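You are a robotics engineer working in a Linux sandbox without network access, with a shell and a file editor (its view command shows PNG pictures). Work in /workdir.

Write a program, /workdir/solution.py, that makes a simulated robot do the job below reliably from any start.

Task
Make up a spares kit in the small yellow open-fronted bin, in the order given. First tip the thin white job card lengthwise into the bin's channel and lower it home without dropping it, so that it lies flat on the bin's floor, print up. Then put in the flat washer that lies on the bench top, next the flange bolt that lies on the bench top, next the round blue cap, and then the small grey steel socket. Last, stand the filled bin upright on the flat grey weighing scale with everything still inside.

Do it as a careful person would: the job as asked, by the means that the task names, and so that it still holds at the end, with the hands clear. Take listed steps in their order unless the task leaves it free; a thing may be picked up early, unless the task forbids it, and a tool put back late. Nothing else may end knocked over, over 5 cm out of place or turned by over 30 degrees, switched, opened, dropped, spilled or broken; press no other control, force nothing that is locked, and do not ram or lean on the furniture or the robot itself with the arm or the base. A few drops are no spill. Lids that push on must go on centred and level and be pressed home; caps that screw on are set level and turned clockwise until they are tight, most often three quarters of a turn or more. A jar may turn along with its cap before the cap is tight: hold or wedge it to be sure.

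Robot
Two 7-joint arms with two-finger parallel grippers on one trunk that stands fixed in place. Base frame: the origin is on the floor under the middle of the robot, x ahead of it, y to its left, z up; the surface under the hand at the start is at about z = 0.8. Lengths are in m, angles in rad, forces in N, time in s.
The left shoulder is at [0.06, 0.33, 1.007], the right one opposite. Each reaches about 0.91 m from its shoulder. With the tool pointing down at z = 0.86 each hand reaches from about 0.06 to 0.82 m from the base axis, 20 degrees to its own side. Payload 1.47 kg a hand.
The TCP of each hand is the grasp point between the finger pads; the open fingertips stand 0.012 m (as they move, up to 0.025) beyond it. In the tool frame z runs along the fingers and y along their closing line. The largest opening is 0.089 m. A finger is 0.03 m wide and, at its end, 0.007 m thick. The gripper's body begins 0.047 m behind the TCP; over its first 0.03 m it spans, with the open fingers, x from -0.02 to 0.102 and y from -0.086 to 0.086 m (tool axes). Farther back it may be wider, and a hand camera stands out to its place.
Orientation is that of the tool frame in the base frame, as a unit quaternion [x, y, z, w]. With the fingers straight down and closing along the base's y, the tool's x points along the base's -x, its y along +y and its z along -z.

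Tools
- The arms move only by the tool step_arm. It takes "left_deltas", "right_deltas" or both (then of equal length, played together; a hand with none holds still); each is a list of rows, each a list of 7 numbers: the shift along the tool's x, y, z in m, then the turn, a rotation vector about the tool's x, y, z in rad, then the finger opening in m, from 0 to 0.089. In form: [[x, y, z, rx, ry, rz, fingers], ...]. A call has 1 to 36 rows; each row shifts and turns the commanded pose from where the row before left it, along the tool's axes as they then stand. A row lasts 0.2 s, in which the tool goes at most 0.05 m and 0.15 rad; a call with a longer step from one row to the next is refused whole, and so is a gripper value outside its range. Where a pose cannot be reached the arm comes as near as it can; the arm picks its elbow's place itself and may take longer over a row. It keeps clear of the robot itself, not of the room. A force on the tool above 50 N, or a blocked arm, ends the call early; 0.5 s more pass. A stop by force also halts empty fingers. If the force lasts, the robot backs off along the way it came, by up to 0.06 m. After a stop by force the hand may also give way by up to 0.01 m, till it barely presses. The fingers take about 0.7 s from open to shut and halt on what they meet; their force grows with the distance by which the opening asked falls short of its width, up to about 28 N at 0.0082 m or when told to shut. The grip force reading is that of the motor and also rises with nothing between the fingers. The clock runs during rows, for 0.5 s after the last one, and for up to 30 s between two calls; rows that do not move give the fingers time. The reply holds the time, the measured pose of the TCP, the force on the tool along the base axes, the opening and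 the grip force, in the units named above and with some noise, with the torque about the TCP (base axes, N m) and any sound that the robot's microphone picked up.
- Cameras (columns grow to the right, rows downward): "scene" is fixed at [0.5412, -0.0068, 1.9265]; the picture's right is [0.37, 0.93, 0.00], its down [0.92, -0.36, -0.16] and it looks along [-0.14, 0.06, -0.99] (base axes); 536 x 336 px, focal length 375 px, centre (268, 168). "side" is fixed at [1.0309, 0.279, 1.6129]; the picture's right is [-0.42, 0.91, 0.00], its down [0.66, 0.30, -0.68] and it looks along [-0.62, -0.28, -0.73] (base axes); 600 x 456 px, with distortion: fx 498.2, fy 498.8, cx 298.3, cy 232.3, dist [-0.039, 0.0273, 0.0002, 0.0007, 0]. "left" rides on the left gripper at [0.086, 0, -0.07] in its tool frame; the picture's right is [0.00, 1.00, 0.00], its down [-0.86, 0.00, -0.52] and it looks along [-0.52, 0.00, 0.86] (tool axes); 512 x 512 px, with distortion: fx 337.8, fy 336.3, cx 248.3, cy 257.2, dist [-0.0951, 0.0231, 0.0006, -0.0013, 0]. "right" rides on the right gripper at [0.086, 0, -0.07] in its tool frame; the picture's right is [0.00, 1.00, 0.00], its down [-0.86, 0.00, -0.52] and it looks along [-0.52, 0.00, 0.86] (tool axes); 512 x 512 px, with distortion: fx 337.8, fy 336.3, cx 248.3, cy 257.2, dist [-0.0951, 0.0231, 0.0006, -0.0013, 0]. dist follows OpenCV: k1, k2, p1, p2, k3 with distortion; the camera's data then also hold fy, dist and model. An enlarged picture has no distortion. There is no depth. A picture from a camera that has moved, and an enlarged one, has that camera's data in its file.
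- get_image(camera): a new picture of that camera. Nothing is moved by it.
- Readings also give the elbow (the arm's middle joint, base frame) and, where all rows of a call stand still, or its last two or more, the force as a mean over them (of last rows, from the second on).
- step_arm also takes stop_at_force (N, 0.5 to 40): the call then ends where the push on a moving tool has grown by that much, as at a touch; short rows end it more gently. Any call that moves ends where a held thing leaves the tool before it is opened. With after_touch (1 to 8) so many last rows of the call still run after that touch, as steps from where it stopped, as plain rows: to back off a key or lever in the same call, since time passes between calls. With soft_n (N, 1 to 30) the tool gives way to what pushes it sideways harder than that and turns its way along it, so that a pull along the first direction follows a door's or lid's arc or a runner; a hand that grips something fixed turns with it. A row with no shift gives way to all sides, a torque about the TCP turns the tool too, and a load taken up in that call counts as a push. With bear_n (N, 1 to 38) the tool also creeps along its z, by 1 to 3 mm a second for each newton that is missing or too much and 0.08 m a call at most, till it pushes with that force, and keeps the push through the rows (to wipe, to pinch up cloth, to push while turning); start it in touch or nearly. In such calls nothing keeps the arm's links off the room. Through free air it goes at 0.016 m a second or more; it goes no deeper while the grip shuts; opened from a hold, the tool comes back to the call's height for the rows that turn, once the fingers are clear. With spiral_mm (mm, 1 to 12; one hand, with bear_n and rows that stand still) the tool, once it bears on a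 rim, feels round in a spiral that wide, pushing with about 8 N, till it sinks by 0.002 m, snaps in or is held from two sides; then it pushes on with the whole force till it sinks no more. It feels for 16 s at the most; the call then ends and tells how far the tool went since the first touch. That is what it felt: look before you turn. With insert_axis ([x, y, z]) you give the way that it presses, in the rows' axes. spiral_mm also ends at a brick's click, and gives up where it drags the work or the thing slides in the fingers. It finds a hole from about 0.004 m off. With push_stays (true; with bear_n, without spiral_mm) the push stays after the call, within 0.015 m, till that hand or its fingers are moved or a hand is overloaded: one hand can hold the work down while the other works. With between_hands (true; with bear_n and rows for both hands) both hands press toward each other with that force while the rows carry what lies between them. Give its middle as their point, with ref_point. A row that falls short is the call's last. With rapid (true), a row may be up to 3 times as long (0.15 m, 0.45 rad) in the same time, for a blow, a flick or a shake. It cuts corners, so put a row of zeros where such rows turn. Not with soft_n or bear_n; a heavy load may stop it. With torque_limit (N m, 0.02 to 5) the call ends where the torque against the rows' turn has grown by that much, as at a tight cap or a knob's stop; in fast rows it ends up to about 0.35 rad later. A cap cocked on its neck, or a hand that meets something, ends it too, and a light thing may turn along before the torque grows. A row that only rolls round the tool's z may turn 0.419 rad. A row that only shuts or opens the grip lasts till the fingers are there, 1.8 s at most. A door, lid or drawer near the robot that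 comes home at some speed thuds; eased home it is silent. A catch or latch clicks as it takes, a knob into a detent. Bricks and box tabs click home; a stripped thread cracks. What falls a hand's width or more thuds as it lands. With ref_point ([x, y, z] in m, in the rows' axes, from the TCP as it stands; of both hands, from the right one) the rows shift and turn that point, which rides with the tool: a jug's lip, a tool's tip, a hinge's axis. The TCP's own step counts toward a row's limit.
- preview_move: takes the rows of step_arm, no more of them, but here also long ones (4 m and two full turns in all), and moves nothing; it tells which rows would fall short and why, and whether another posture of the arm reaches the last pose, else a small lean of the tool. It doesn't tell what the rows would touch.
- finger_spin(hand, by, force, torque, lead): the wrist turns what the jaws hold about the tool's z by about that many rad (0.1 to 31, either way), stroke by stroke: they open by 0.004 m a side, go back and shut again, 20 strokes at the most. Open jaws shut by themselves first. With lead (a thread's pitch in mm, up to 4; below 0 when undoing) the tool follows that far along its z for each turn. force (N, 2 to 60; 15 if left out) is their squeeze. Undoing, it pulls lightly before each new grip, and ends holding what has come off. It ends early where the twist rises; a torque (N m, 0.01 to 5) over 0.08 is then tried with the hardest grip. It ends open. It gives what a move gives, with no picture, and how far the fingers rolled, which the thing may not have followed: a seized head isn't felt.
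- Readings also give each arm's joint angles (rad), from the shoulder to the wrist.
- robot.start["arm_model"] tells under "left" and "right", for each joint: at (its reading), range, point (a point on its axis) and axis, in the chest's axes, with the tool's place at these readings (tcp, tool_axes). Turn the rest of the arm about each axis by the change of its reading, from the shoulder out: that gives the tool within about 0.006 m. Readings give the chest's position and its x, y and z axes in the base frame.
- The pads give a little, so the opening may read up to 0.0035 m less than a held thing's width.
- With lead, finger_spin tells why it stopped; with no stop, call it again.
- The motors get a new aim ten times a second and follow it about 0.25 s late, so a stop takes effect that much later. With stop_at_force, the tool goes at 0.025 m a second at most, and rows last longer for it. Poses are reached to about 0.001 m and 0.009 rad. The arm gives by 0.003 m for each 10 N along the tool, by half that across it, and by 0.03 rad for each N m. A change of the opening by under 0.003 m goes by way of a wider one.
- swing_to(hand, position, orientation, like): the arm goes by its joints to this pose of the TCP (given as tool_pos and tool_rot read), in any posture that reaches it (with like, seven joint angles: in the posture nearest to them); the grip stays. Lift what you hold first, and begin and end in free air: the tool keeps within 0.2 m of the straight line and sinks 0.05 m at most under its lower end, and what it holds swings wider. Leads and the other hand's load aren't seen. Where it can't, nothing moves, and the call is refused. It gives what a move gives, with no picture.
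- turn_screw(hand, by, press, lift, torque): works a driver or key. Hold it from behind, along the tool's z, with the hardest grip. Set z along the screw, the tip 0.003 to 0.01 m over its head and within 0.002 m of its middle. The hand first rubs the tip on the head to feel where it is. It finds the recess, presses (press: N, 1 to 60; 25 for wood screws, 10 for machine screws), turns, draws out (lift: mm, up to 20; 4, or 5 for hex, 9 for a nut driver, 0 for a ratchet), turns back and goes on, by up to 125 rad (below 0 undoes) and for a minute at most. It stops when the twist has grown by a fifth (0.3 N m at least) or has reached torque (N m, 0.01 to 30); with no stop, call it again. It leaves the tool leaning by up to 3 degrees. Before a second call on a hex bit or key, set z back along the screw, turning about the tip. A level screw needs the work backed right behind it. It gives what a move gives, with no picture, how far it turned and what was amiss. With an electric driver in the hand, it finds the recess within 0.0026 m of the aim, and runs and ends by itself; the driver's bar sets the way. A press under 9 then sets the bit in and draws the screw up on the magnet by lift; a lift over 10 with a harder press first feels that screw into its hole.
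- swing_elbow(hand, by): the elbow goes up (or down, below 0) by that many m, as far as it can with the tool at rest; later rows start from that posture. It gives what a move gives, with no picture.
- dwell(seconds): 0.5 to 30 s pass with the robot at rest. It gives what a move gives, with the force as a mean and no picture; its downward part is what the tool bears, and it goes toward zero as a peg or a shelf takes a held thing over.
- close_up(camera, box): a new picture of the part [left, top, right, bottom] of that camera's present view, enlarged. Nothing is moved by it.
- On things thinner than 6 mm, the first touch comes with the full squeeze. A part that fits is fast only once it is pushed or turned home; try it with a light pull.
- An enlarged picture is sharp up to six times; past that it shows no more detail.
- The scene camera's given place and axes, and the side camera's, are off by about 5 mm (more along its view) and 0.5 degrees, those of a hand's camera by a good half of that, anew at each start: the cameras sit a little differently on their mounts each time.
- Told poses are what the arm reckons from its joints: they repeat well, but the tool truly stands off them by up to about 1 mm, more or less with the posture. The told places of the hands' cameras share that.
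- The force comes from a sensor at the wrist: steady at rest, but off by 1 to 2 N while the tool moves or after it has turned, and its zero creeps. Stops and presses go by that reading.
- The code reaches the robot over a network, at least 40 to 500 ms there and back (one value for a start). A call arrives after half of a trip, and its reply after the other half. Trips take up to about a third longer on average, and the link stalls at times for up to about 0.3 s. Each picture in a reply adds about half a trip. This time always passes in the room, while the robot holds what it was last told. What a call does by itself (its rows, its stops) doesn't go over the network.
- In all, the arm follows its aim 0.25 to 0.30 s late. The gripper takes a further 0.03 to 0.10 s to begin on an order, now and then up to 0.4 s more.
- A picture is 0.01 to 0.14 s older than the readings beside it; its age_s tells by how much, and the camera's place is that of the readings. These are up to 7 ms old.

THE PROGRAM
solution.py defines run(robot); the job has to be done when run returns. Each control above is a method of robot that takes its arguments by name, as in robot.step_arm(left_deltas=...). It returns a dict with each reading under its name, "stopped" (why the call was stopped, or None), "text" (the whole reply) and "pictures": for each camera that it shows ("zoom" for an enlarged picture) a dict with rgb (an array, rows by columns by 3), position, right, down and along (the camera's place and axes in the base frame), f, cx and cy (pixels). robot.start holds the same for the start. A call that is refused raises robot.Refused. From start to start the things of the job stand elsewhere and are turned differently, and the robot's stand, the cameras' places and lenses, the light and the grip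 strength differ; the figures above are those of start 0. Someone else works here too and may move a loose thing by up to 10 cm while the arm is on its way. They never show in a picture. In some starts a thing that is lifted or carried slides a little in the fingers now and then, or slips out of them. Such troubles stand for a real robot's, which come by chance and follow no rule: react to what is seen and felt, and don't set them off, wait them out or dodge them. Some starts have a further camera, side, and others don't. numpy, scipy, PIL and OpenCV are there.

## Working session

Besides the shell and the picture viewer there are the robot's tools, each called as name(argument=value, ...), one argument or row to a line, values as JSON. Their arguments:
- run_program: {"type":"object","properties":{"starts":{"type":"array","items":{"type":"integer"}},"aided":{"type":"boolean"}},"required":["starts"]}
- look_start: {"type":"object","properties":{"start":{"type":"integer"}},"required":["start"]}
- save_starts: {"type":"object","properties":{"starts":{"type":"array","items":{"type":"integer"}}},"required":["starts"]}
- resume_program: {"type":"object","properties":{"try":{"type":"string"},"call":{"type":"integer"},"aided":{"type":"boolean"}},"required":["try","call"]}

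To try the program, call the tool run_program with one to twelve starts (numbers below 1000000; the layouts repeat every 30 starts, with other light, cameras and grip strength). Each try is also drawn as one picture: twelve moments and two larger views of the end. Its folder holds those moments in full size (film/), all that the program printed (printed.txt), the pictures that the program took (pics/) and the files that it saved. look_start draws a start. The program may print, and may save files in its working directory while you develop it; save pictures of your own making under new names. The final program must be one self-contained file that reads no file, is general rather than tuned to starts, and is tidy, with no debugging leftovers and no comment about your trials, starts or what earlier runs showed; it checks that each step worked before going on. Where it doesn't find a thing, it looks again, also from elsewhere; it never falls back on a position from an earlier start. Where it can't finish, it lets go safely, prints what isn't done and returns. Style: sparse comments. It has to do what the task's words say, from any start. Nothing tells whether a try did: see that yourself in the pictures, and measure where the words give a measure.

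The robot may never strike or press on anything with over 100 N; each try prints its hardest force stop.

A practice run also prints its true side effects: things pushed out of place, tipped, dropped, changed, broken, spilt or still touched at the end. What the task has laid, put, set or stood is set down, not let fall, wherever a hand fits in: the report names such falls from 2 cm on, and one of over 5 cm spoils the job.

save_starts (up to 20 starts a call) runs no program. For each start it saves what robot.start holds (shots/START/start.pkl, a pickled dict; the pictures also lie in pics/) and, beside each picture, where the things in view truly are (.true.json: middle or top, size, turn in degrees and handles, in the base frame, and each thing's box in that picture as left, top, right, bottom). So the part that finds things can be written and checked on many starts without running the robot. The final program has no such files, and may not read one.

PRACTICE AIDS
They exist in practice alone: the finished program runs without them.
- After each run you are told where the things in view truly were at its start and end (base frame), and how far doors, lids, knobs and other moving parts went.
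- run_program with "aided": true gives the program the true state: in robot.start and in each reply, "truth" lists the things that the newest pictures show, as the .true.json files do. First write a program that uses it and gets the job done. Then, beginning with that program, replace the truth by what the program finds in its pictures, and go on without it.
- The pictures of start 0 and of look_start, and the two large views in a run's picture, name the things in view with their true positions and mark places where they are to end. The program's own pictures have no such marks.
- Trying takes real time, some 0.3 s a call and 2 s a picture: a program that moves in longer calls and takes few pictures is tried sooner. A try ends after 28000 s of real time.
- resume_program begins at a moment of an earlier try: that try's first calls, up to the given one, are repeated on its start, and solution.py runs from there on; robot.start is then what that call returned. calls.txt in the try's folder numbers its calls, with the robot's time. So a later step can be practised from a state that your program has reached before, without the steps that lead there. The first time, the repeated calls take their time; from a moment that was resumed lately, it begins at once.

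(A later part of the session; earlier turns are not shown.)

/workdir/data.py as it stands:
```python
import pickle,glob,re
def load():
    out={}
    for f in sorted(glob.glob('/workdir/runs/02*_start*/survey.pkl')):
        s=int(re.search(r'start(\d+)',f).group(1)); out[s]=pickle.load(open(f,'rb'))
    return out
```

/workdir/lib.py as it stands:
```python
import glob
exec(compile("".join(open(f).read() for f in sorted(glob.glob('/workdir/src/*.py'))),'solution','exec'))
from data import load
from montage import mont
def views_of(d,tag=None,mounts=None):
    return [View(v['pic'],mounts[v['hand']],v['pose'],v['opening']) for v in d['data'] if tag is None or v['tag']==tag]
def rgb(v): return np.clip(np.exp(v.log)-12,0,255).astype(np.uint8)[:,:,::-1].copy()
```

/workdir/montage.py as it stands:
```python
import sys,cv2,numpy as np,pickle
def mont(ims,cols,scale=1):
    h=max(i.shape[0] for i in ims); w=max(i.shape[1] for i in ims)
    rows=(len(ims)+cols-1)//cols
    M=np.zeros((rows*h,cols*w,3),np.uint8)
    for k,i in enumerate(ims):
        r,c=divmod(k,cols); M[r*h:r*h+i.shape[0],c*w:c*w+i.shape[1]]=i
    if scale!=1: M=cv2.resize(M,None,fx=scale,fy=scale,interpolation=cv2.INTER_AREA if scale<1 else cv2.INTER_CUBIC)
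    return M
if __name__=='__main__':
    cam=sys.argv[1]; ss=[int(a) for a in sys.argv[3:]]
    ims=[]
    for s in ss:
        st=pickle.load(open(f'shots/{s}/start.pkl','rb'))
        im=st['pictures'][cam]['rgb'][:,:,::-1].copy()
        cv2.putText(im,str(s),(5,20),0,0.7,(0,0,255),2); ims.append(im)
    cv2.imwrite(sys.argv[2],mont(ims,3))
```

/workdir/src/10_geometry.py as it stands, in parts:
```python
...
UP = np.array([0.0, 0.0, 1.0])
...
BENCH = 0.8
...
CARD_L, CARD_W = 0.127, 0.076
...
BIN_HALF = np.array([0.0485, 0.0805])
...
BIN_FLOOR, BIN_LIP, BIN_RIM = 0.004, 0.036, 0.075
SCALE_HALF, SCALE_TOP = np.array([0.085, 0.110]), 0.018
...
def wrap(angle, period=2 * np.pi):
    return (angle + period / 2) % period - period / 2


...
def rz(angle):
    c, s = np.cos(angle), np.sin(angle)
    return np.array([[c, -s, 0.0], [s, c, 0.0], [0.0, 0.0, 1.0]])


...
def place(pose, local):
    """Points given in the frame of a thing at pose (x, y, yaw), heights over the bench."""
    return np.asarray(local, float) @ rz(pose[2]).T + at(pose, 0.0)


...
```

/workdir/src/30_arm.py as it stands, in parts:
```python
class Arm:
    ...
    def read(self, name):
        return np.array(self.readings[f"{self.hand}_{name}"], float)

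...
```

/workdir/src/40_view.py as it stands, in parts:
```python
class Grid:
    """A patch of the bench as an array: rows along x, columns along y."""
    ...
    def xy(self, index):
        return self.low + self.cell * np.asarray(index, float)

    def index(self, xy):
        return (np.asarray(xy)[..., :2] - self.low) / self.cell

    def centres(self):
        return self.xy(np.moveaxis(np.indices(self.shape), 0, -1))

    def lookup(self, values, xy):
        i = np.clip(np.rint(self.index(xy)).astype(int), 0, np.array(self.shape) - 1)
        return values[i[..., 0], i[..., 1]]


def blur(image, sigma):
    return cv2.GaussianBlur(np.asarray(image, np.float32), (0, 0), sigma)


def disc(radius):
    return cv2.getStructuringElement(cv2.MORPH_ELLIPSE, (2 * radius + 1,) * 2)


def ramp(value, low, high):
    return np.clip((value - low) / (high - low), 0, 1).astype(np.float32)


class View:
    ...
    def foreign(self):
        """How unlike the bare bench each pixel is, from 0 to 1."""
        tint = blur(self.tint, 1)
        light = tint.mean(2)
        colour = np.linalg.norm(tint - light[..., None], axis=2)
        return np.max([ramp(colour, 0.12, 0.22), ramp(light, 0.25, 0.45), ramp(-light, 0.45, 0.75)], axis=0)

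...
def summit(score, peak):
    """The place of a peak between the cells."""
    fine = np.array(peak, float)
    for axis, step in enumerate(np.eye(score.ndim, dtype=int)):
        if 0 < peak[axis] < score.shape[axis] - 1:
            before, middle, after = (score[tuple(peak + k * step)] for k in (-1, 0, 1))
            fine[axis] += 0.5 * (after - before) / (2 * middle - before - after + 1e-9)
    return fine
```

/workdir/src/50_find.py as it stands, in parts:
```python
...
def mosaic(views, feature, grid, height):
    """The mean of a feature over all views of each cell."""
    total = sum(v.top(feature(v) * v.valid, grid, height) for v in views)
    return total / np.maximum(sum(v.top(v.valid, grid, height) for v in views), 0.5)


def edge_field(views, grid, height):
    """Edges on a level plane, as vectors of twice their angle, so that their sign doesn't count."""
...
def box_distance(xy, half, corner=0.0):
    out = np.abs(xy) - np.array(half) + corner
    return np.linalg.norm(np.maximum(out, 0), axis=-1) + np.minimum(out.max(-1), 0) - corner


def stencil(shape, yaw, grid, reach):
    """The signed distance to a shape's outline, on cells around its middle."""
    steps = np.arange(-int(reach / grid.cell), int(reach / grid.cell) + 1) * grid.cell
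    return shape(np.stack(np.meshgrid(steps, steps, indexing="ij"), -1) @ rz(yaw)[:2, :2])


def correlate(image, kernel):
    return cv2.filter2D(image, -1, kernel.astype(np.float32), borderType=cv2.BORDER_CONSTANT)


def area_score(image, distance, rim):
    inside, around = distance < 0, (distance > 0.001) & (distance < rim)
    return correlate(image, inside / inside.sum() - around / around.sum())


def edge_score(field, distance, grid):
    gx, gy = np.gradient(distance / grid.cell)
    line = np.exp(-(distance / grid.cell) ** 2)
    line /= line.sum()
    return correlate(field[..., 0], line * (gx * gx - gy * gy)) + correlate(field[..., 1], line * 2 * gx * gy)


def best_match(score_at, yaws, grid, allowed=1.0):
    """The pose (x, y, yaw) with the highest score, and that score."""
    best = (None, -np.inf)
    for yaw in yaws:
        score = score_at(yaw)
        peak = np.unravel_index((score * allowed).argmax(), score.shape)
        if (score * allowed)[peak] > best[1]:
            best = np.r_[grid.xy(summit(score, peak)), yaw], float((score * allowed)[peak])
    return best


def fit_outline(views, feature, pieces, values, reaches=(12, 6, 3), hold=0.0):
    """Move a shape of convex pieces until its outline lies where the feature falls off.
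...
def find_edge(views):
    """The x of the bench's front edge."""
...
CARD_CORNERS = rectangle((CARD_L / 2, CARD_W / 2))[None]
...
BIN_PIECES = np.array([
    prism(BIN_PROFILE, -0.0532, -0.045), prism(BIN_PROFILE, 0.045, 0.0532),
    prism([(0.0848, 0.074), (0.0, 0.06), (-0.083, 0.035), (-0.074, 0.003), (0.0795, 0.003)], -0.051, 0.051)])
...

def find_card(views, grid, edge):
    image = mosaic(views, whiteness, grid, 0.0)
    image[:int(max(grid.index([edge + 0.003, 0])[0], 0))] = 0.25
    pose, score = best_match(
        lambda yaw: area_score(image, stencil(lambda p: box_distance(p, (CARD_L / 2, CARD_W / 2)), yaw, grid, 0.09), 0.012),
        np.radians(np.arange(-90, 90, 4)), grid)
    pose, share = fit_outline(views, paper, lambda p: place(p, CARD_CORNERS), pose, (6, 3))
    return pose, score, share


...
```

View /workdir/v/a.png

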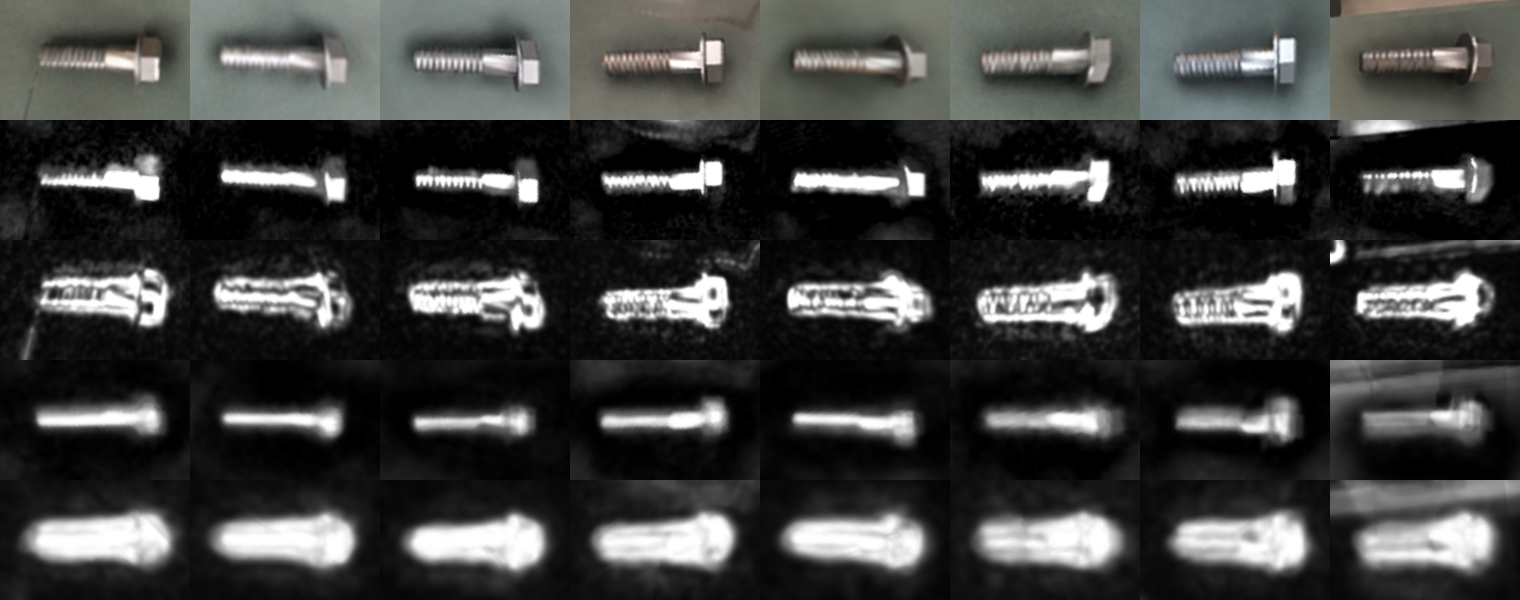

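```bash
cd /workdir; python3 - <<'EOF'
s=open('src/50_find.py').read()
a=s.index('def find_card')
s=s[:a]+'''def card_shape(xy):
    return box_distance(xy, (CARD_L / 2, CARD_W / 2))


def bin_shape(xy):
    return box_distance(xy, BIN_HALF + 0.005)


def scale_shape(xy):
    return box_distance(xy, SCALE_HALF - 0.001, 0.018)


def washer_shape(xy):
    return np.abs(np.linalg.norm(xy, axis=-1) - 0.0094) - 0.0041


def bolt_shape(xy):
    """A bolt along x, its head towards +x."""
    return np.minimum(box_distance(xy, (0.0245, 0.005)), box_distance(xy - [0.018, 0], (0.0065, 0.0095), 0.004))


def round_shape(radius):
    return lambda xy: np.linalg.norm(xy, axis=-1) - radius


SHAPES = {"card": (card_shape, 0.001), "bin": (bin_shape, BIN_RIM), "scale": (scale_shape, 0.021),
          "washer": (round_shape(0.014), 0.002), "bolt": (bolt_shape, 0.019),
          "cap": (round_shape(0.014), 0.016), "socket": (round_shape(0.0095), 0.028)}


def find_card(views, grid, allowed, edge):
    image = mosaic(views, whiteness, grid, 0.0)
    image[grid.centres()[..., 0] < edge + 0.003] = 0.4
    pose, score = best_match(lambda yaw: area_score(image, stencil(card_shape, yaw, grid, 0.09), 0.012),
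                             np.radians(np.arange(-90, 90, 4)), grid, allowed)
    pose, share = fit_outline(views, paper, lambda p: place(p, CARD_CORNERS), pose, (8, 5, 3))
    return pose, score * ramp(share, 0.3, 0.6)


def fit_bin(views, pose, height=0.0, reaches=(20, 12, 6, 3)):
    return fit_outline(views, yellowness, lambda p: place(p, BIN_PIECES + height * UP), pose, reaches)


def find_bin(views, grid, allowed, last=None):
    image = mosaic(views, yellowness, grid, 0.055)
    pose, score = best_match(lambda yaw: area_score(image, stencil(bin_shape, yaw, grid, 0.125), 0.02),
                             np.radians(np.arange(0, 180, 6)), grid, allowed)
    fits = [fit_bin(views, pose + [0, 0, flip]) for flip in (0, np.pi)]
    pose, share = max(fits, key=lambda f: f[1] + (0 if last is None else 0.1 * np.cos(f[0][2] - last[2])))
    return pose, share * ramp(score, 0.1, 0.3)


def find_scale(views, grid, allowed):
    field = edge_field(views, grid, SCALE_TOP)
    return best_match(lambda yaw: edge_score(field, stencil(scale_shape, yaw, grid, 0.145), grid),
                      np.radians(np.arange(0, 180, 2)), grid, allowed)


def find_round(name, views, grid, allowed):
    if name == "cap":
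        score = area_score(mosaic(views, blueness, grid, 0.011), stencil(round_shape(0.0145), 0, grid, 0.026), 0.01)
    else:
        outline = washer_shape if name == "washer" else SHAPES[name][0]
        score = edge_score(edge_field(views, grid, SHAPES[name][1]), stencil(outline, 0, grid, 0.018), grid)
    return best_match(lambda yaw: score, [0.0], grid, allowed)


def glitter(view):
    light = blur(view.tint.mean(2), 0.6)
    return np.clip(7 * blur(np.abs(light - blur(light, 2.5)), 1), 0, 1)


def shine(view):
    light = view.tint.mean(2)
    return ramp(blur(light, 1) - blur(light, 6), 0.0, 0.15)


def find_bolt(views, grid, allowed):
    """A patch of fine detail of the bolt's shape, with a bright ridge along it and calm beyond its ends."""
    detail, ridge = mosaic(views, glitter, grid, 0.008), mosaic(views, shine, grid, 0.009)

    def score_at(yaw):
        def part(centre, half):
            return stencil(lambda xy: box_distance(xy - centre, half), yaw, grid, 0.042)

        def mean(image, distance):
            return correlate(image, (distance < 0) / np.count_nonzero(distance < 0))

        beyond = np.maximum(*(mean(detail, part((x, 0), (0.003, 0.012))) for x in (-0.034, 0.034)))
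        core = part((-0.006, 0), (0.018, 0.003))
        return (area_score(detail, stencil(bolt_shape, yaw, grid, 0.042) - 0.0015, 0.008)
                + 0.5 * area_score(ridge, core, 0.005) - 0.5 * beyond)

    pose, _ = best_match(score_at, np.radians(np.arange(0, 360, 15)), grid, allowed)
    close = np.linalg.norm(grid.centres() - pose[:2], axis=-1) < 0.01
    return best_match(score_at, pose[2] + np.radians(np.arange(-10, 11, 2.5)), grid, allowed * close)


def clutter_heights(views, grid):
    """How high things may stand on each cell, given where the pictures show bare bench."""
    bare = [v.valid * (cv2.morphologyEx(v.foreign(), cv2.MORPH_CLOSE, disc(3)) < 0.4) for v in views]
    solid, heights = np.ones(grid.shape, bool), np.zeros(grid.shape, np.float32)
    for level in np.arange(0.004, 0.2, 0.01):
        solid &= np.max([v.top(b, grid, level) for v, b in zip(views, bare)], axis=0) < 0.7
        heights[solid] = level + 0.008
    return heights
'''
open('src/50_find.py','w').write(s)
EOF
cat > src/60_room.py <<'EOF'


PARTS = ("washer", "bolt", "cap", "socket")
# The least score that counts as a sighting.
SIGHTING = {"card": 0.5, "bin": 0.6, "scale": 0.4, "washer": 0.55, "bolt": 0.6, "cap": 0.5, "socket": 0.56}


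class Bench:
    """Where things are on the bench."""
    LEVELS = np.array([0, 4, 8, 12, 16, 21, 28, 36, 46, 56, 66, 75, 85, 100, 125, 150, 175, 205]) / 1000

    def __init__(self, views):
        self.edge = find_edge(views)
        self.grid = Grid((0.05, -0.8), (1.0, 0.9), 0.002)
        self.cells = self.grid.centres()
        self.poses, self.clutter = {}, np.zeros(self.grid.shape, np.float32)

    def survey(self, views, names):
        """Find these things anew, and how high everything else stands."""
        heights = clutter_heights(views, self.grid) * (self.cells[..., 0] > self.edge + 0.01)
        for name in names:
            self.poses.pop(name, None)
        for name in sorted(names, key=["bin", "scale", "card", "cap", "washer", "bolt", "socket"].index):
            if name in PARTS:
                self.clutter = self.large_patches(heights)
            self.spot(name, views)
        self.clutter = self.large_patches(heights)

    def large_patches(self, heights):
        for name in self.poses:
            heights = heights * (self.distance(name, self.cells) > 0.006)
        patches, _ = ndimage.label(cv2.morphologyEx(np.uint8(heights > 0), cv2.MORPH_OPEN, disc(3)))
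        large = (np.bincount(patches.ravel()) * self.grid.cell ** 2 > 0.0009)[patches] & (patches > 0)
        return cv2.dilate(cv2.morphologyEx(heights * large, cv2.MORPH_CLOSE, disc(5)), disc(1))

    def distance(self, name, xy, pose=None):
        pose = self.poses[name] if pose is None else pose
        return SHAPES[name][0]((xy[..., :2] - pose[:2]) @ rz(pose[2])[:2, :2])

    def spot(self, name, views, around=None, reach=0.125):
        """Look for a thing in the views, anywhere or around a point, and note its pose."""
        cell = {"card": 0.003, "bin": 0.003, "scale": 0.002, "bolt": 0.002}.get(name, 0.001)
        margin = 0.15 if name not in PARTS else 0.045
        if around is None:
            grid = Grid((self.edge - 0.06, -0.68), (self.edge + 0.55, 0.8), cell)
        else:
            grid = Grid(around[:2] - reach - margin, around[:2] + reach + margin, min(cell, 0.001) if name in PARTS else cell)
        cells = grid.centres()
        allowed = np.float32(cells[..., 0] > self.edge)
        if around is not None:
            allowed *= np.linalg.norm(cells - around[:2], axis=-1) < reach
        if name in PARTS:
            allowed *= np.where(self.grid.lookup(cv2.dilate(self.clutter, disc(4)), cells) > 0.015, 0.5, 1)
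            for other in self.poses.keys() - {name, "card"}:
                allowed *= self.distance(other, cells) > (0.003 if other == "scale" else -0.003)
        if name == "card":
            pose, score = find_card(views, grid, allowed, self.edge)
        elif name == "bin":
            pose, score = find_bin(views, grid, allowed, self.poses.get(name))
        elif name in ("scale", "bolt"):
            pose, score = (find_scale if name == "scale" else find_bolt)(views, grid, allowed)
        else:
            pose, score = find_round(name, views, grid, allowed)
        if score > SIGHTING[name]:
            self.poses[name] = pose
        self.last = pose, score
        return score > SIGHTING[name]

    def room(self, without=()):
        """A function from points to their level distance from whatever reaches up to them."""
        heights = self.clutter.copy()
        for name in self.poses.keys() - set(without):
            heights = np.maximum(heights, SHAPES[name][1] * (self.distance(name, self.cells) < 0))
        layers = []
        for level in self.LEVELS:
            solid = np.uint8(heights > level + 1e-4)
            inside, outside = (cv2.distanceTransform(mask, cv2.DIST_L2, 5) for mask in (solid, 1 - solid))
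            layers.append(np.clip((outside - inside - 0.5) * self.grid.cell, -0.03, 0.05))
        layers = np.stack(layers, -1)

        def gap(points):
            level = np.searchsorted(self.LEVELS, points[..., 2] - BENCH - 0.002) - 1
            i = np.clip(np.rint(self.grid.index(points)).astype(int), 0, np.array(self.grid.shape) - 1)
            return layers[i[..., 0], i[..., 1], np.maximum(level, 0)]

        return gap
EOF
cat > t2.py <<'EOF'
from lib import *
import pickle,time,sys
np.set_printoptions(precision=1,suppress=True,linewidth=200)
D=load(); C=pickle.load(open('calib.pkl','rb')); ims=[]
N={'card':'job card','bin':'small bolt bin','scale':'bench scale','washer':'washer','bolt':'flange bolt','cap':'new breather cap','socket':'socket'}
def err(n,p,t): return np.r_[(p[:2]-t['centre'][:2])*1000,np.degrees(wrap(p[2]-np.radians(t['yaw']+(90 if n=='bolt' else 0)),np.pi if n in('card','scale') else 2*np.pi))][:2 if n in('washer','cap','socket') else 3]
for s,d in D.items():
    mounts,edge=C[s]; T=d['truth']
    V=views_of(d,'survey',mounts); t=time.time()
    b=Bench(V); b.survey(V,list(N)); print(s,round(time.time()-t,1),[n for n in N if n not in b.poses])
    for n,tn in N.items():
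        if n not in b.poses: continue
        p0=b.poses[n].copy(); b.spot(n,V); s1=b.last[1]
        out=f"{err(n,p0,T[tn])} {s1:.2f}"
        near=views_of(d,tn,mounts); t=time.time()
        b.spot(n,near,p0); out+=f" | {err(n,b.last[0],T[tn])} {b.last[1]:.2f} {time.time()-t:.1f}s"
        if n in PARTS:
            b.poses['x']=p0; SHAPES['x']=(round_shape(0.035),0); keep=b.poses.pop(n)
            b.spot(n,V); out+=f" | other {b.last[1]:.2f} {b.last[0][:2]*1000}"; b.poses.pop(n,None)
            b.spot(n,near,p0); out+=f" {b.last[1]:.2f} {b.last[0][:2]*1000}"; b.poses.pop('x')
        b.poses[n]=p0
        print('   ',n,out)
    im=cv2.applyColorMap(np.uint8(np.clip(b.clutter*1800,0,255)),cv2.COLORMAP_TURBO)
    for n in b.poses: im[np.abs(b.distance(n,b.cells))<0.0015]=255
    ims.append(im[60:430][::-1,::-1][:,20:780])
cv2.imwrite('v/a.png',mont(ims,2))
EOF
python3 t2.py
```

```text
33 8.7 []
    card [-0.3 -2.2 -0.5] 0.94 | [-0.7 -1.9 -0.5] 0.92 0.1s
    bin [-1.5 -1.4 -0. ] 0.90 | [-1.4 -1.7 -0. ] 0.95 0.1s
    scale [0.7 0.3 1. ] 0.85 | [-0.9 -0.8  1. ] 0.82 0.8s
    washer [-0.8 -1.4] 0.86 | [-1.7 -0.6] 0.69 0.1s | other 0.40 [ 734.8 -370.9] 0.44 [544.8 120.2]
    bolt [-1.3 -1.7  3. ] 1.07 | [-2.2 -2.6 -2. ] 0.98 0.6s | other 0.56 [839.2 678.4] 0.46 [354.9 189.3]
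    cap [-0.5 -2.1] 0.90 | [-1.  -2.3] 0.96 0.0s | other 0.00 [521. 153.] 0.00 [517.5 239.9]
    socket [-0.8 -1.6] 0.82 | [-1.1 -2.2] 0.72 0.1s | other 0.44 [350.6 687.3] 0.34 [533.3  41.8]
35 9.2 []
    card [ 0.1 -0.1  0.4] 0.92 | [-0.5 -0.4  0.3] 0.90 0.1s
    bin [-0.1 -0.2 -0.3] 0.86 | [ 0.1 -0.6  0. ] 0.94 0.1s
    scale [-1.1  0.1 -1. ] 0.86 | [-0.8  0.6 -1. ] 0.81 0.8s
    washer [-0.1  0. ] 0.91 | [-0.9  0.2] 0.83 0.1s | other 0.35 [587. 296.] 0.34 [ 500.4 -106.2]
    bolt [0.  0.6 1. ] 1.05 | [-2.2 -0.  -4. ] 0.97 0.7s | other 0.66 [839.  641.6] 0.33 [517.9 -22.9]
    cap [-0.1 -0.3] 0.89 | [0.5 0.8] 0.92 0.1s | other 0.00 [551.  83.] 0.00 [548.9 113.7]
    socket [ 209.4 -785.7] 0.91 | [  39.4 -955.7] 0.00 0.0s | other 0.79 [509.2 320.1] 0.00 [ 548.4 -635.7]
43 8.9 []
    card [ 0.3 -0.1 -0.2] 0.90 | [-0.3 -0.2 -0.2] 0.90 0.1s
    bin [ 0.8  0.1 -0. ] 0.94 | [ 0.1  0.4 -0.2] 0.95 0.1s
    scale [ 1.1  0.3 -1. ] 0.72 | [ 0.5 -0.4 -1. ] 0.76 0.8s
    washer [ 0.4 -0.4] 0.90 | [ 1.3 -0.8] 0.81 0.1s | other 0.39 [404.9 246.2] 0.32 [ 415.8 -181.8]
    bolt [ 0.4 -0.5  3.5] 1.05 | [ 0.3  0.5 -1.5] 1.03 0.6s | other 0.53 [789.5 641.9] 0.40 [ 462.7 -161.9]
    cap [ 0.2 -0.2] 0.87 | [-0.7 -0.1] 0.91 0.0s | other 0.10 [ 822.4 -298.3] 0.00 [542.2 222.8]
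    socket [ 146.2 -541. ] 0.77 | [ -23.8 -711. ] 0.00 0.0s | other 0.69 [526.1  75.9] 0.00 [ 502.2 -635. ]
44 8.4 []
    card [-0.3  0.3  0. ] 0.89 | [-0.5  0.8  0. ] 0.89 0.1s
    bin [ 0.1  0.3 -0. ] 0.96 | [-0.2  0.6  0. ] 0.98 0.1s
    scale [0.1 0.2 1. ] 0.89 | [-0.4 -0.5  1. ] 0.83 0.9s
    washer [-0.3  0.5] 0.89 | [-0.2  0.4] 0.88 0.1s | other 0.37 [368.  479.1] 0.19 [571.2 200.2]
    bolt [ 0.2 -0.5 -1. ] 1.03 | [-0.5 -0.4  1.5] 0.99 0.7s | other 0.54 [303.6 765.7] 0.44 [680.   87.5]
    cap [-0.2  0.3] 0.88 | [-0.2  0.8] 0.96 0.0s | other 0.00 [835.5 202.2] 0.00 [505.8 336.3]
    socket [-0.2  0.7] 0.81 | [-0.2  0.4] 0.85 0.1s | other 0.49 [ 672.4 -463.3] 0.69 [633.5  44.1]
47 9.4 []
    card [0.4 0.1 0.3] 0.89 | [ 0.2 -0.2  0.1] 0.89 0.1s
    bin [-0.3 -0.4 -0.3] 0.89 | [-0.4 -0.2 -0.3] 0.98 0.1s
    scale [-0.3  0.1 -1. ] 0.83 | [-0.9  1.  -1. ] 0.80 0.9s
    washer [-0.1 -0.1] 0.92 | [-0.1  0.9] 0.87 0.1s | other 0.39 [ 766.3 -423.8] 0.15 [438.7 -40.9]
    bolt [ 0.4 -0.1 -3.5] 1.05 | [-0.8  0.7 -3.5] 1.02 0.7s | other 0.54 [303.3 717.8] 0.30 [482.5 369.7]
    cap [ 0.4 -0.4] 0.90 | [ 0.  -0.6] 0.95 0.1s | other 0.00 [618. 276.] 0.00 [610.4  54.6]
    socket [0.2 0.1] 0.81 | [ 0.  -0.6] 0.63 0.1s | other 0.74 [ 742.2 -417. ] 0.41 [440.7 606.7]
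49 8.7 []
    card [1.1 0.6 0.1] 0.91 | [1.5 1.  0.3] 0.94 0.1s
    bin [ 0.8 -0.2  0.3] 0.84 | [ 0.6 -0.5  0.2] 0.82 0.1s
    scale [ 0.3 -0.6  0. ] 0.85 | [ 1.4 -0.7  0. ] 0.79 0.9s
    washer [1.3 0.5] 0.90 | [1.4 0.5] 0.84 0.1s | other 0.45 [ 764.8 -470.5] 0.43 [452.3  35.6]
    bolt [-0.3 -0.7  0. ] 0.93 | [-0.5 -0.   2.5] 1.02 0.6s | other 0.64 [ 672.5 -474.1] 0.28 [ 302.3 -319.5]
    cap [1.2 1. ] 0.90 | [1.3 1.4] 0.92 0.1s | other 0.00 [ 782.5 -545.5] 0.00 [475.2 161. ]
    socket [ 219.4 -534.5] 0.80 | [  49.4 -704.5] 0.00 0.0s | other 0.76 [ 673.5 -465.8] 0.00 [ 575.4 -635.5]
51 9.3 []
    card [-0.2 -1.5 -0.1] 0.93 | [-0.3 -1.2 -0.1] 0.92 0.1s
    bin [ 0.1 -0.8  0.5] 0.94 | [-0.4 -0.7  0.6] 0.91 0.1s
    scale [ 0.4 -0.1  0. ] 0.90 | [0.9 0.9 0. ] 0.90 0.9s
    washer [-0.3 -1.4] 0.93 | [-1.  -1.2] 0.82 0.1s | other 0.54 [794.7 506.2] 0.40 [449.7 455. ]
    bolt [ 0.8 -2.   1.5] 0.97 | [-0.4 -1.4  4. ] 1.06 0.6s | other 0.55 [813.4 397.2] 0.52 [484.  100.9]
    cap [ 0.2 -1.3] 0.90 | [-0.8 -0.7] 0.92 0.1s | other 0.00 [837.4 270.8] 0.03 [299.6 192.1]
    socket [-0.6 -1.4] 0.90 | [13.8 -7.5] 0.61 0.1s | other 0.73 [ 670.9 -416.9] 0.46 [558.6 466.8]
59 9.3 ['cap']
    card [ 0.  -0.7  0.2] 0.94 | [ 0.1 -0.5  0.1] 0.92 0.1s
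    bin [ 0.7 -0.5  0. ] 0.93 | [-0.1 -0.5 -0.2] 0.96 0.1s
    scale [-0.9  0.5  0. ] 0.91 | [-0.5  0.9  0. ] 0.82 0.9s
    washer [-0.3 -0.4] 0.82 | [-0.7 -0.3] 0.78 0.1s | other 0.46 [ 762.8 -376.4] 0.44 [371.  374.9]
    bolt [0.2 0.3 1. ] 0.84 | [-0.2  0.3  1. ] 1.03 0.7s | other 0.56 [ 759.4 -374.6] 0.40 [305.8 -33.4]
    socket [-0.1 -0.7] 0.78 | [14.4 -7.1] 0.57 0.1s | other 0.55 [ 750.6 -357.8] 0.44 [398.4 383.6]
```

View /workdir/v/a.png

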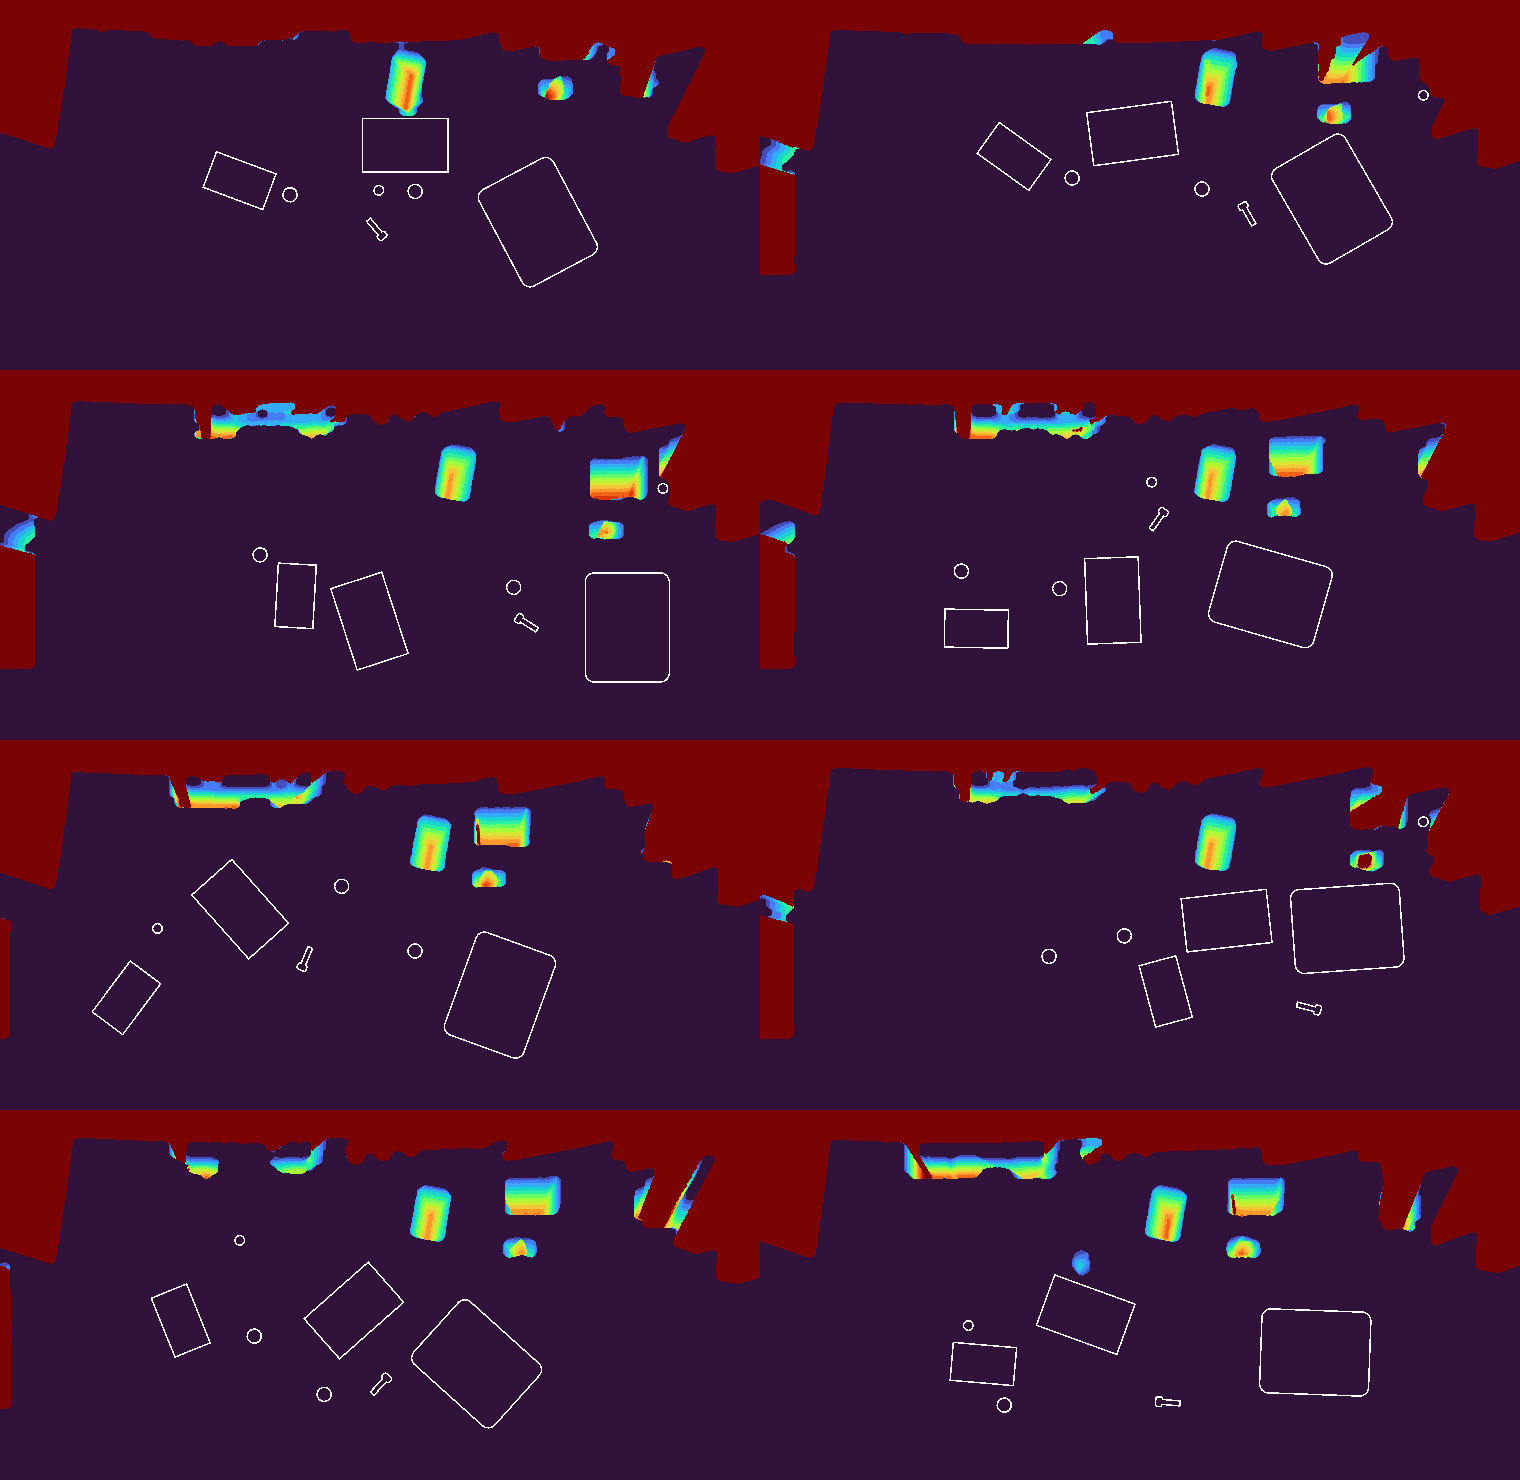

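```bash
cd /workdir; python3 - <<'EOF'
s=open('src/50_find.py').read()
s=s.replace('''def washer_shape(xy):
    return np.abs(np.linalg.norm(xy, axis=-1) - 0.0094) - 0.0041


''','')
s=s.replace('''        outline = washer_shape if name == "washer" else SHAPES[name][0]
        score = edge_score(edge_field(views, grid, SHAPES[name][1]), stencil(outline, 0, grid, 0.018), grid)
''','''        field = edge_field(views, grid, SHAPES[name][1])
        rim, hole = (edge_score(field, stencil(round_shape(r), 0, grid, 0.018), grid) for r in RINGS[name])
        score = 0.65 * rim + 0.35 * hole
''')
s=s.replace('''"socket": (round_shape(0.0095), 0.028)}
''','''"socket": (round_shape(0.0095), 0.028)}
RINGS = {"washer": (0.0135, 0.0053), "socket": (0.0093, 0.0066)}
''')
s=s.replace('''    """The pose (x, y, yaw) with the highest score, and that score."""
    best = (None, -np.inf)
    for yaw in yaws:
        score = score_at(yaw)
        peak = np.unravel_index((score * allowed).argmax(), score.shape)
        if (score * allowed)[peak] > best[1]:
            best = np.r_[grid.xy(summit(score, peak)), yaw], float((score * allowed)[peak])
    return best
''','''    """The pose (x, y, yaw) that ranks highest, with the cells weighted by `allowed`, and its score."""
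    matches = []
    for yaw in yaws:
        score = score_at(yaw)
        rank = np.where(allowed > 0, score * allowed, -1)
        peak = np.unravel_index(rank.argmax(), score.shape)
        matches.append((rank[peak], np.r_[grid.xy(summit(score, peak)), yaw], min(score[peak], 4 * rank[peak])))
    return max(matches, key=lambda m: m[0])[1:]
''').replace("def best_match(score_at, yaws, grid, allowed=1.0):","def best_match(score_at, yaws, grid, allowed):")
open('src/50_find.py','w').write(s)
s=open('src/40_view.py').read()
s=s.replace("fine[axis] += 0.5 * (after - before) / (2 * middle - before - after + 1e-9)","fine[axis] += np.clip(0.5 * (after - before) / (2 * middle - before - after + 1e-9), -1, 1)")
open('src/40_view.py','w').write(s)
s=open('src/60_room.py').read()
s=s.replace('''            grid = Grid(around[:2] - reach - margin, around[:2] + reach + margin, min(cell, 0.001) if name in PARTS else cell)
''','''            grid = Grid(around[:2] - reach - margin, around[:2] + reach + margin, cell * (0.6 if name in PARTS else 1))
''')
s=s.replace('''            allowed *= np.where(self.grid.lookup(cv2.dilate(self.clutter, disc(4)), cells) > 0.015, 0.5, 1)
            for other in self.poses.keys() - {name, "card"}:
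                allowed *= self.distance(other, cells) > (0.003 if other == "scale" else -0.003)
''','''            clear = cv2.distanceTransform(np.uint8(self.clutter < 0.015), cv2.DIST_L2, 5) * self.grid.cell
            allowed *= 0.5 + 0.5 * ramp(self.grid.lookup(clear, cells), 0.015, 0.045)
            for other in self.poses.keys() - {name, "card"}:
                allowed *= self.distance(other, cells) > 0.003
''')
open('src/60_room.py','w').write(s)
EOF
python3 t2.py | grep -E "washer|socket|cap|^[0-9]"
```

```text
33 8.6 []
    washer [-0.8 -1.4] 0.87 | [-1.6 -0.5] 0.70 0.2s | other 0.37 [554.  324.8] 0.45 [544.2 118.1]
    cap [-0.5 -2.1] 0.90 | [-0.8 -2.2] 0.96 0.1s | other 0.00 [521. 153.] 0.00 [522.9 202.7]
    socket [-0.7 -1.6] 0.73 | [-1.3 -2.1] 0.76 0.2s | other 0.80 [ 718.1 -441.5] 0.32 [477.2 108.9]
35 7.6 []
    washer [-0.1  0. ] 0.91 | [-0.8  0.4] 0.86 0.2s | other 0.35 [587.2 296.1] 0.21 [587.5  44.1]
    cap [-0.1 -0.3] 0.89 | [0.5 0.7] 0.92 0.1s | other 0.00 [551.  83.] 0.00 [555.1 291.7]
    socket [0.1 0.1] 0.75 | [-0.6  0.1] 0.93 0.1s | other 0.89 [ 718.  -465.7] 0.35 [607.8 329.8]
43 7.5 []
    washer [ 0.4 -0.4] 0.90 | [ 1.3 -0.8] 0.80 0.2s | other 0.41 [405.  246.1] 0.16 [ 415.5 -192.5]
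    cap [ 0.2 -0.2] 0.87 | [-0.5  0.1] 0.91 0.1s | other 0.19 [ 822.4 -298.3] 0.00 [536.6 235. ]
    socket [ 0.4 -0.1] 0.63 | [-0.8  0.1] 0.88 0.2s | other 0.84 [ 671.6 -465. ] 0.51 [626.7  75.9]
44 7.9 []
    washer [-0.4  0.5] 0.90 | [-0.2  0.4] 0.87 0.1s | other 0.37 [367.8 479. ] 0.21 [571.  199.6]
    cap [-0.2  0.3] 0.88 | [-0.1  0.6] 0.96 0.1s | other 0.00 [839.2 213.8] 0.00 [504.8 335.7]
    socket [-0.2  0.7] 0.78 | [-0.2  0.4] 0.93 0.2s | other 0.82 [ 743.4 -464.1] 0.65 [633.2  44.6]
47 7.6 []
    washer [-0.1 -0.1] 0.92 | [-0.2  0.8] 0.87 0.2s | other 0.37 [450.6 598. ] 0.17 [437.9 -41.4]
    cap [ 0.4 -0.4] 0.90 | [ 0.1 -0.5] 0.96 0.1s | other 0.00 [618. 276.] 0.00 [615.6  61. ]
    socket [0.5 0.3] 0.65 | [-0.1 -0.5] 0.58 0.2s | other 0.79 [ 742.1 -417.1] 0.37 [466.4 588.1]
49 7.8 []
    washer [1.3 0.5] 0.91 | [1.4 0.4] 0.81 0.2s | other 0.38 [363.7  10.8] 0.43 [452.8  35.2]
    cap [1.2 1. ] 0.90 | [1.1 1.6] 0.92 0.1s | other 0.00 [ 782.5 -545.5] 0.00 [476.  170.6]
    socket [1.2 0.5] 0.65 | [1.1 0.4] 0.94 0.1s | other 0.83 [ 673.1 -465.6] 0.53 [631.   77.7]
51 7.6 []
    washer [-0.3 -1.4] 0.93 | [-0.9 -1.2] 0.83 0.2s | other 0.41 [450.4 455.8] 0.42 [449.9 454.8]
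    cap [ 0.2 -1.3] 0.90 | [-0.9 -0.9] 0.92 0.1s | other 0.00 [839.4 272.6] 0.03 [301.6 192.5]
    socket [-0.6 -1.4] 0.84 | [-0.6 -1.8] 0.71 0.2s | other 0.84 [ 742.3 -416.5] 0.44 [558.8 466.8]
59 7.7 []
    washer [-0.3 -0.4] 0.83 | [-0.7 -0.4] 0.75 0.1s | other 0.42 [380.1 467.1] 0.47 [370.8 374.8]
    cap [ 0.6 -0.9] 0.79 | [0.9 0.5] 0.92 0.1s | other 0.00 [601.  74.] 0.00 [597.6 102.5]
    socket [-0.  -0.6] 0.72 | [-0.3 -1.3] 0.71 0.2s | other 0.61 [ 749.5 -358.3] 0.39 [398.  383.5]
```

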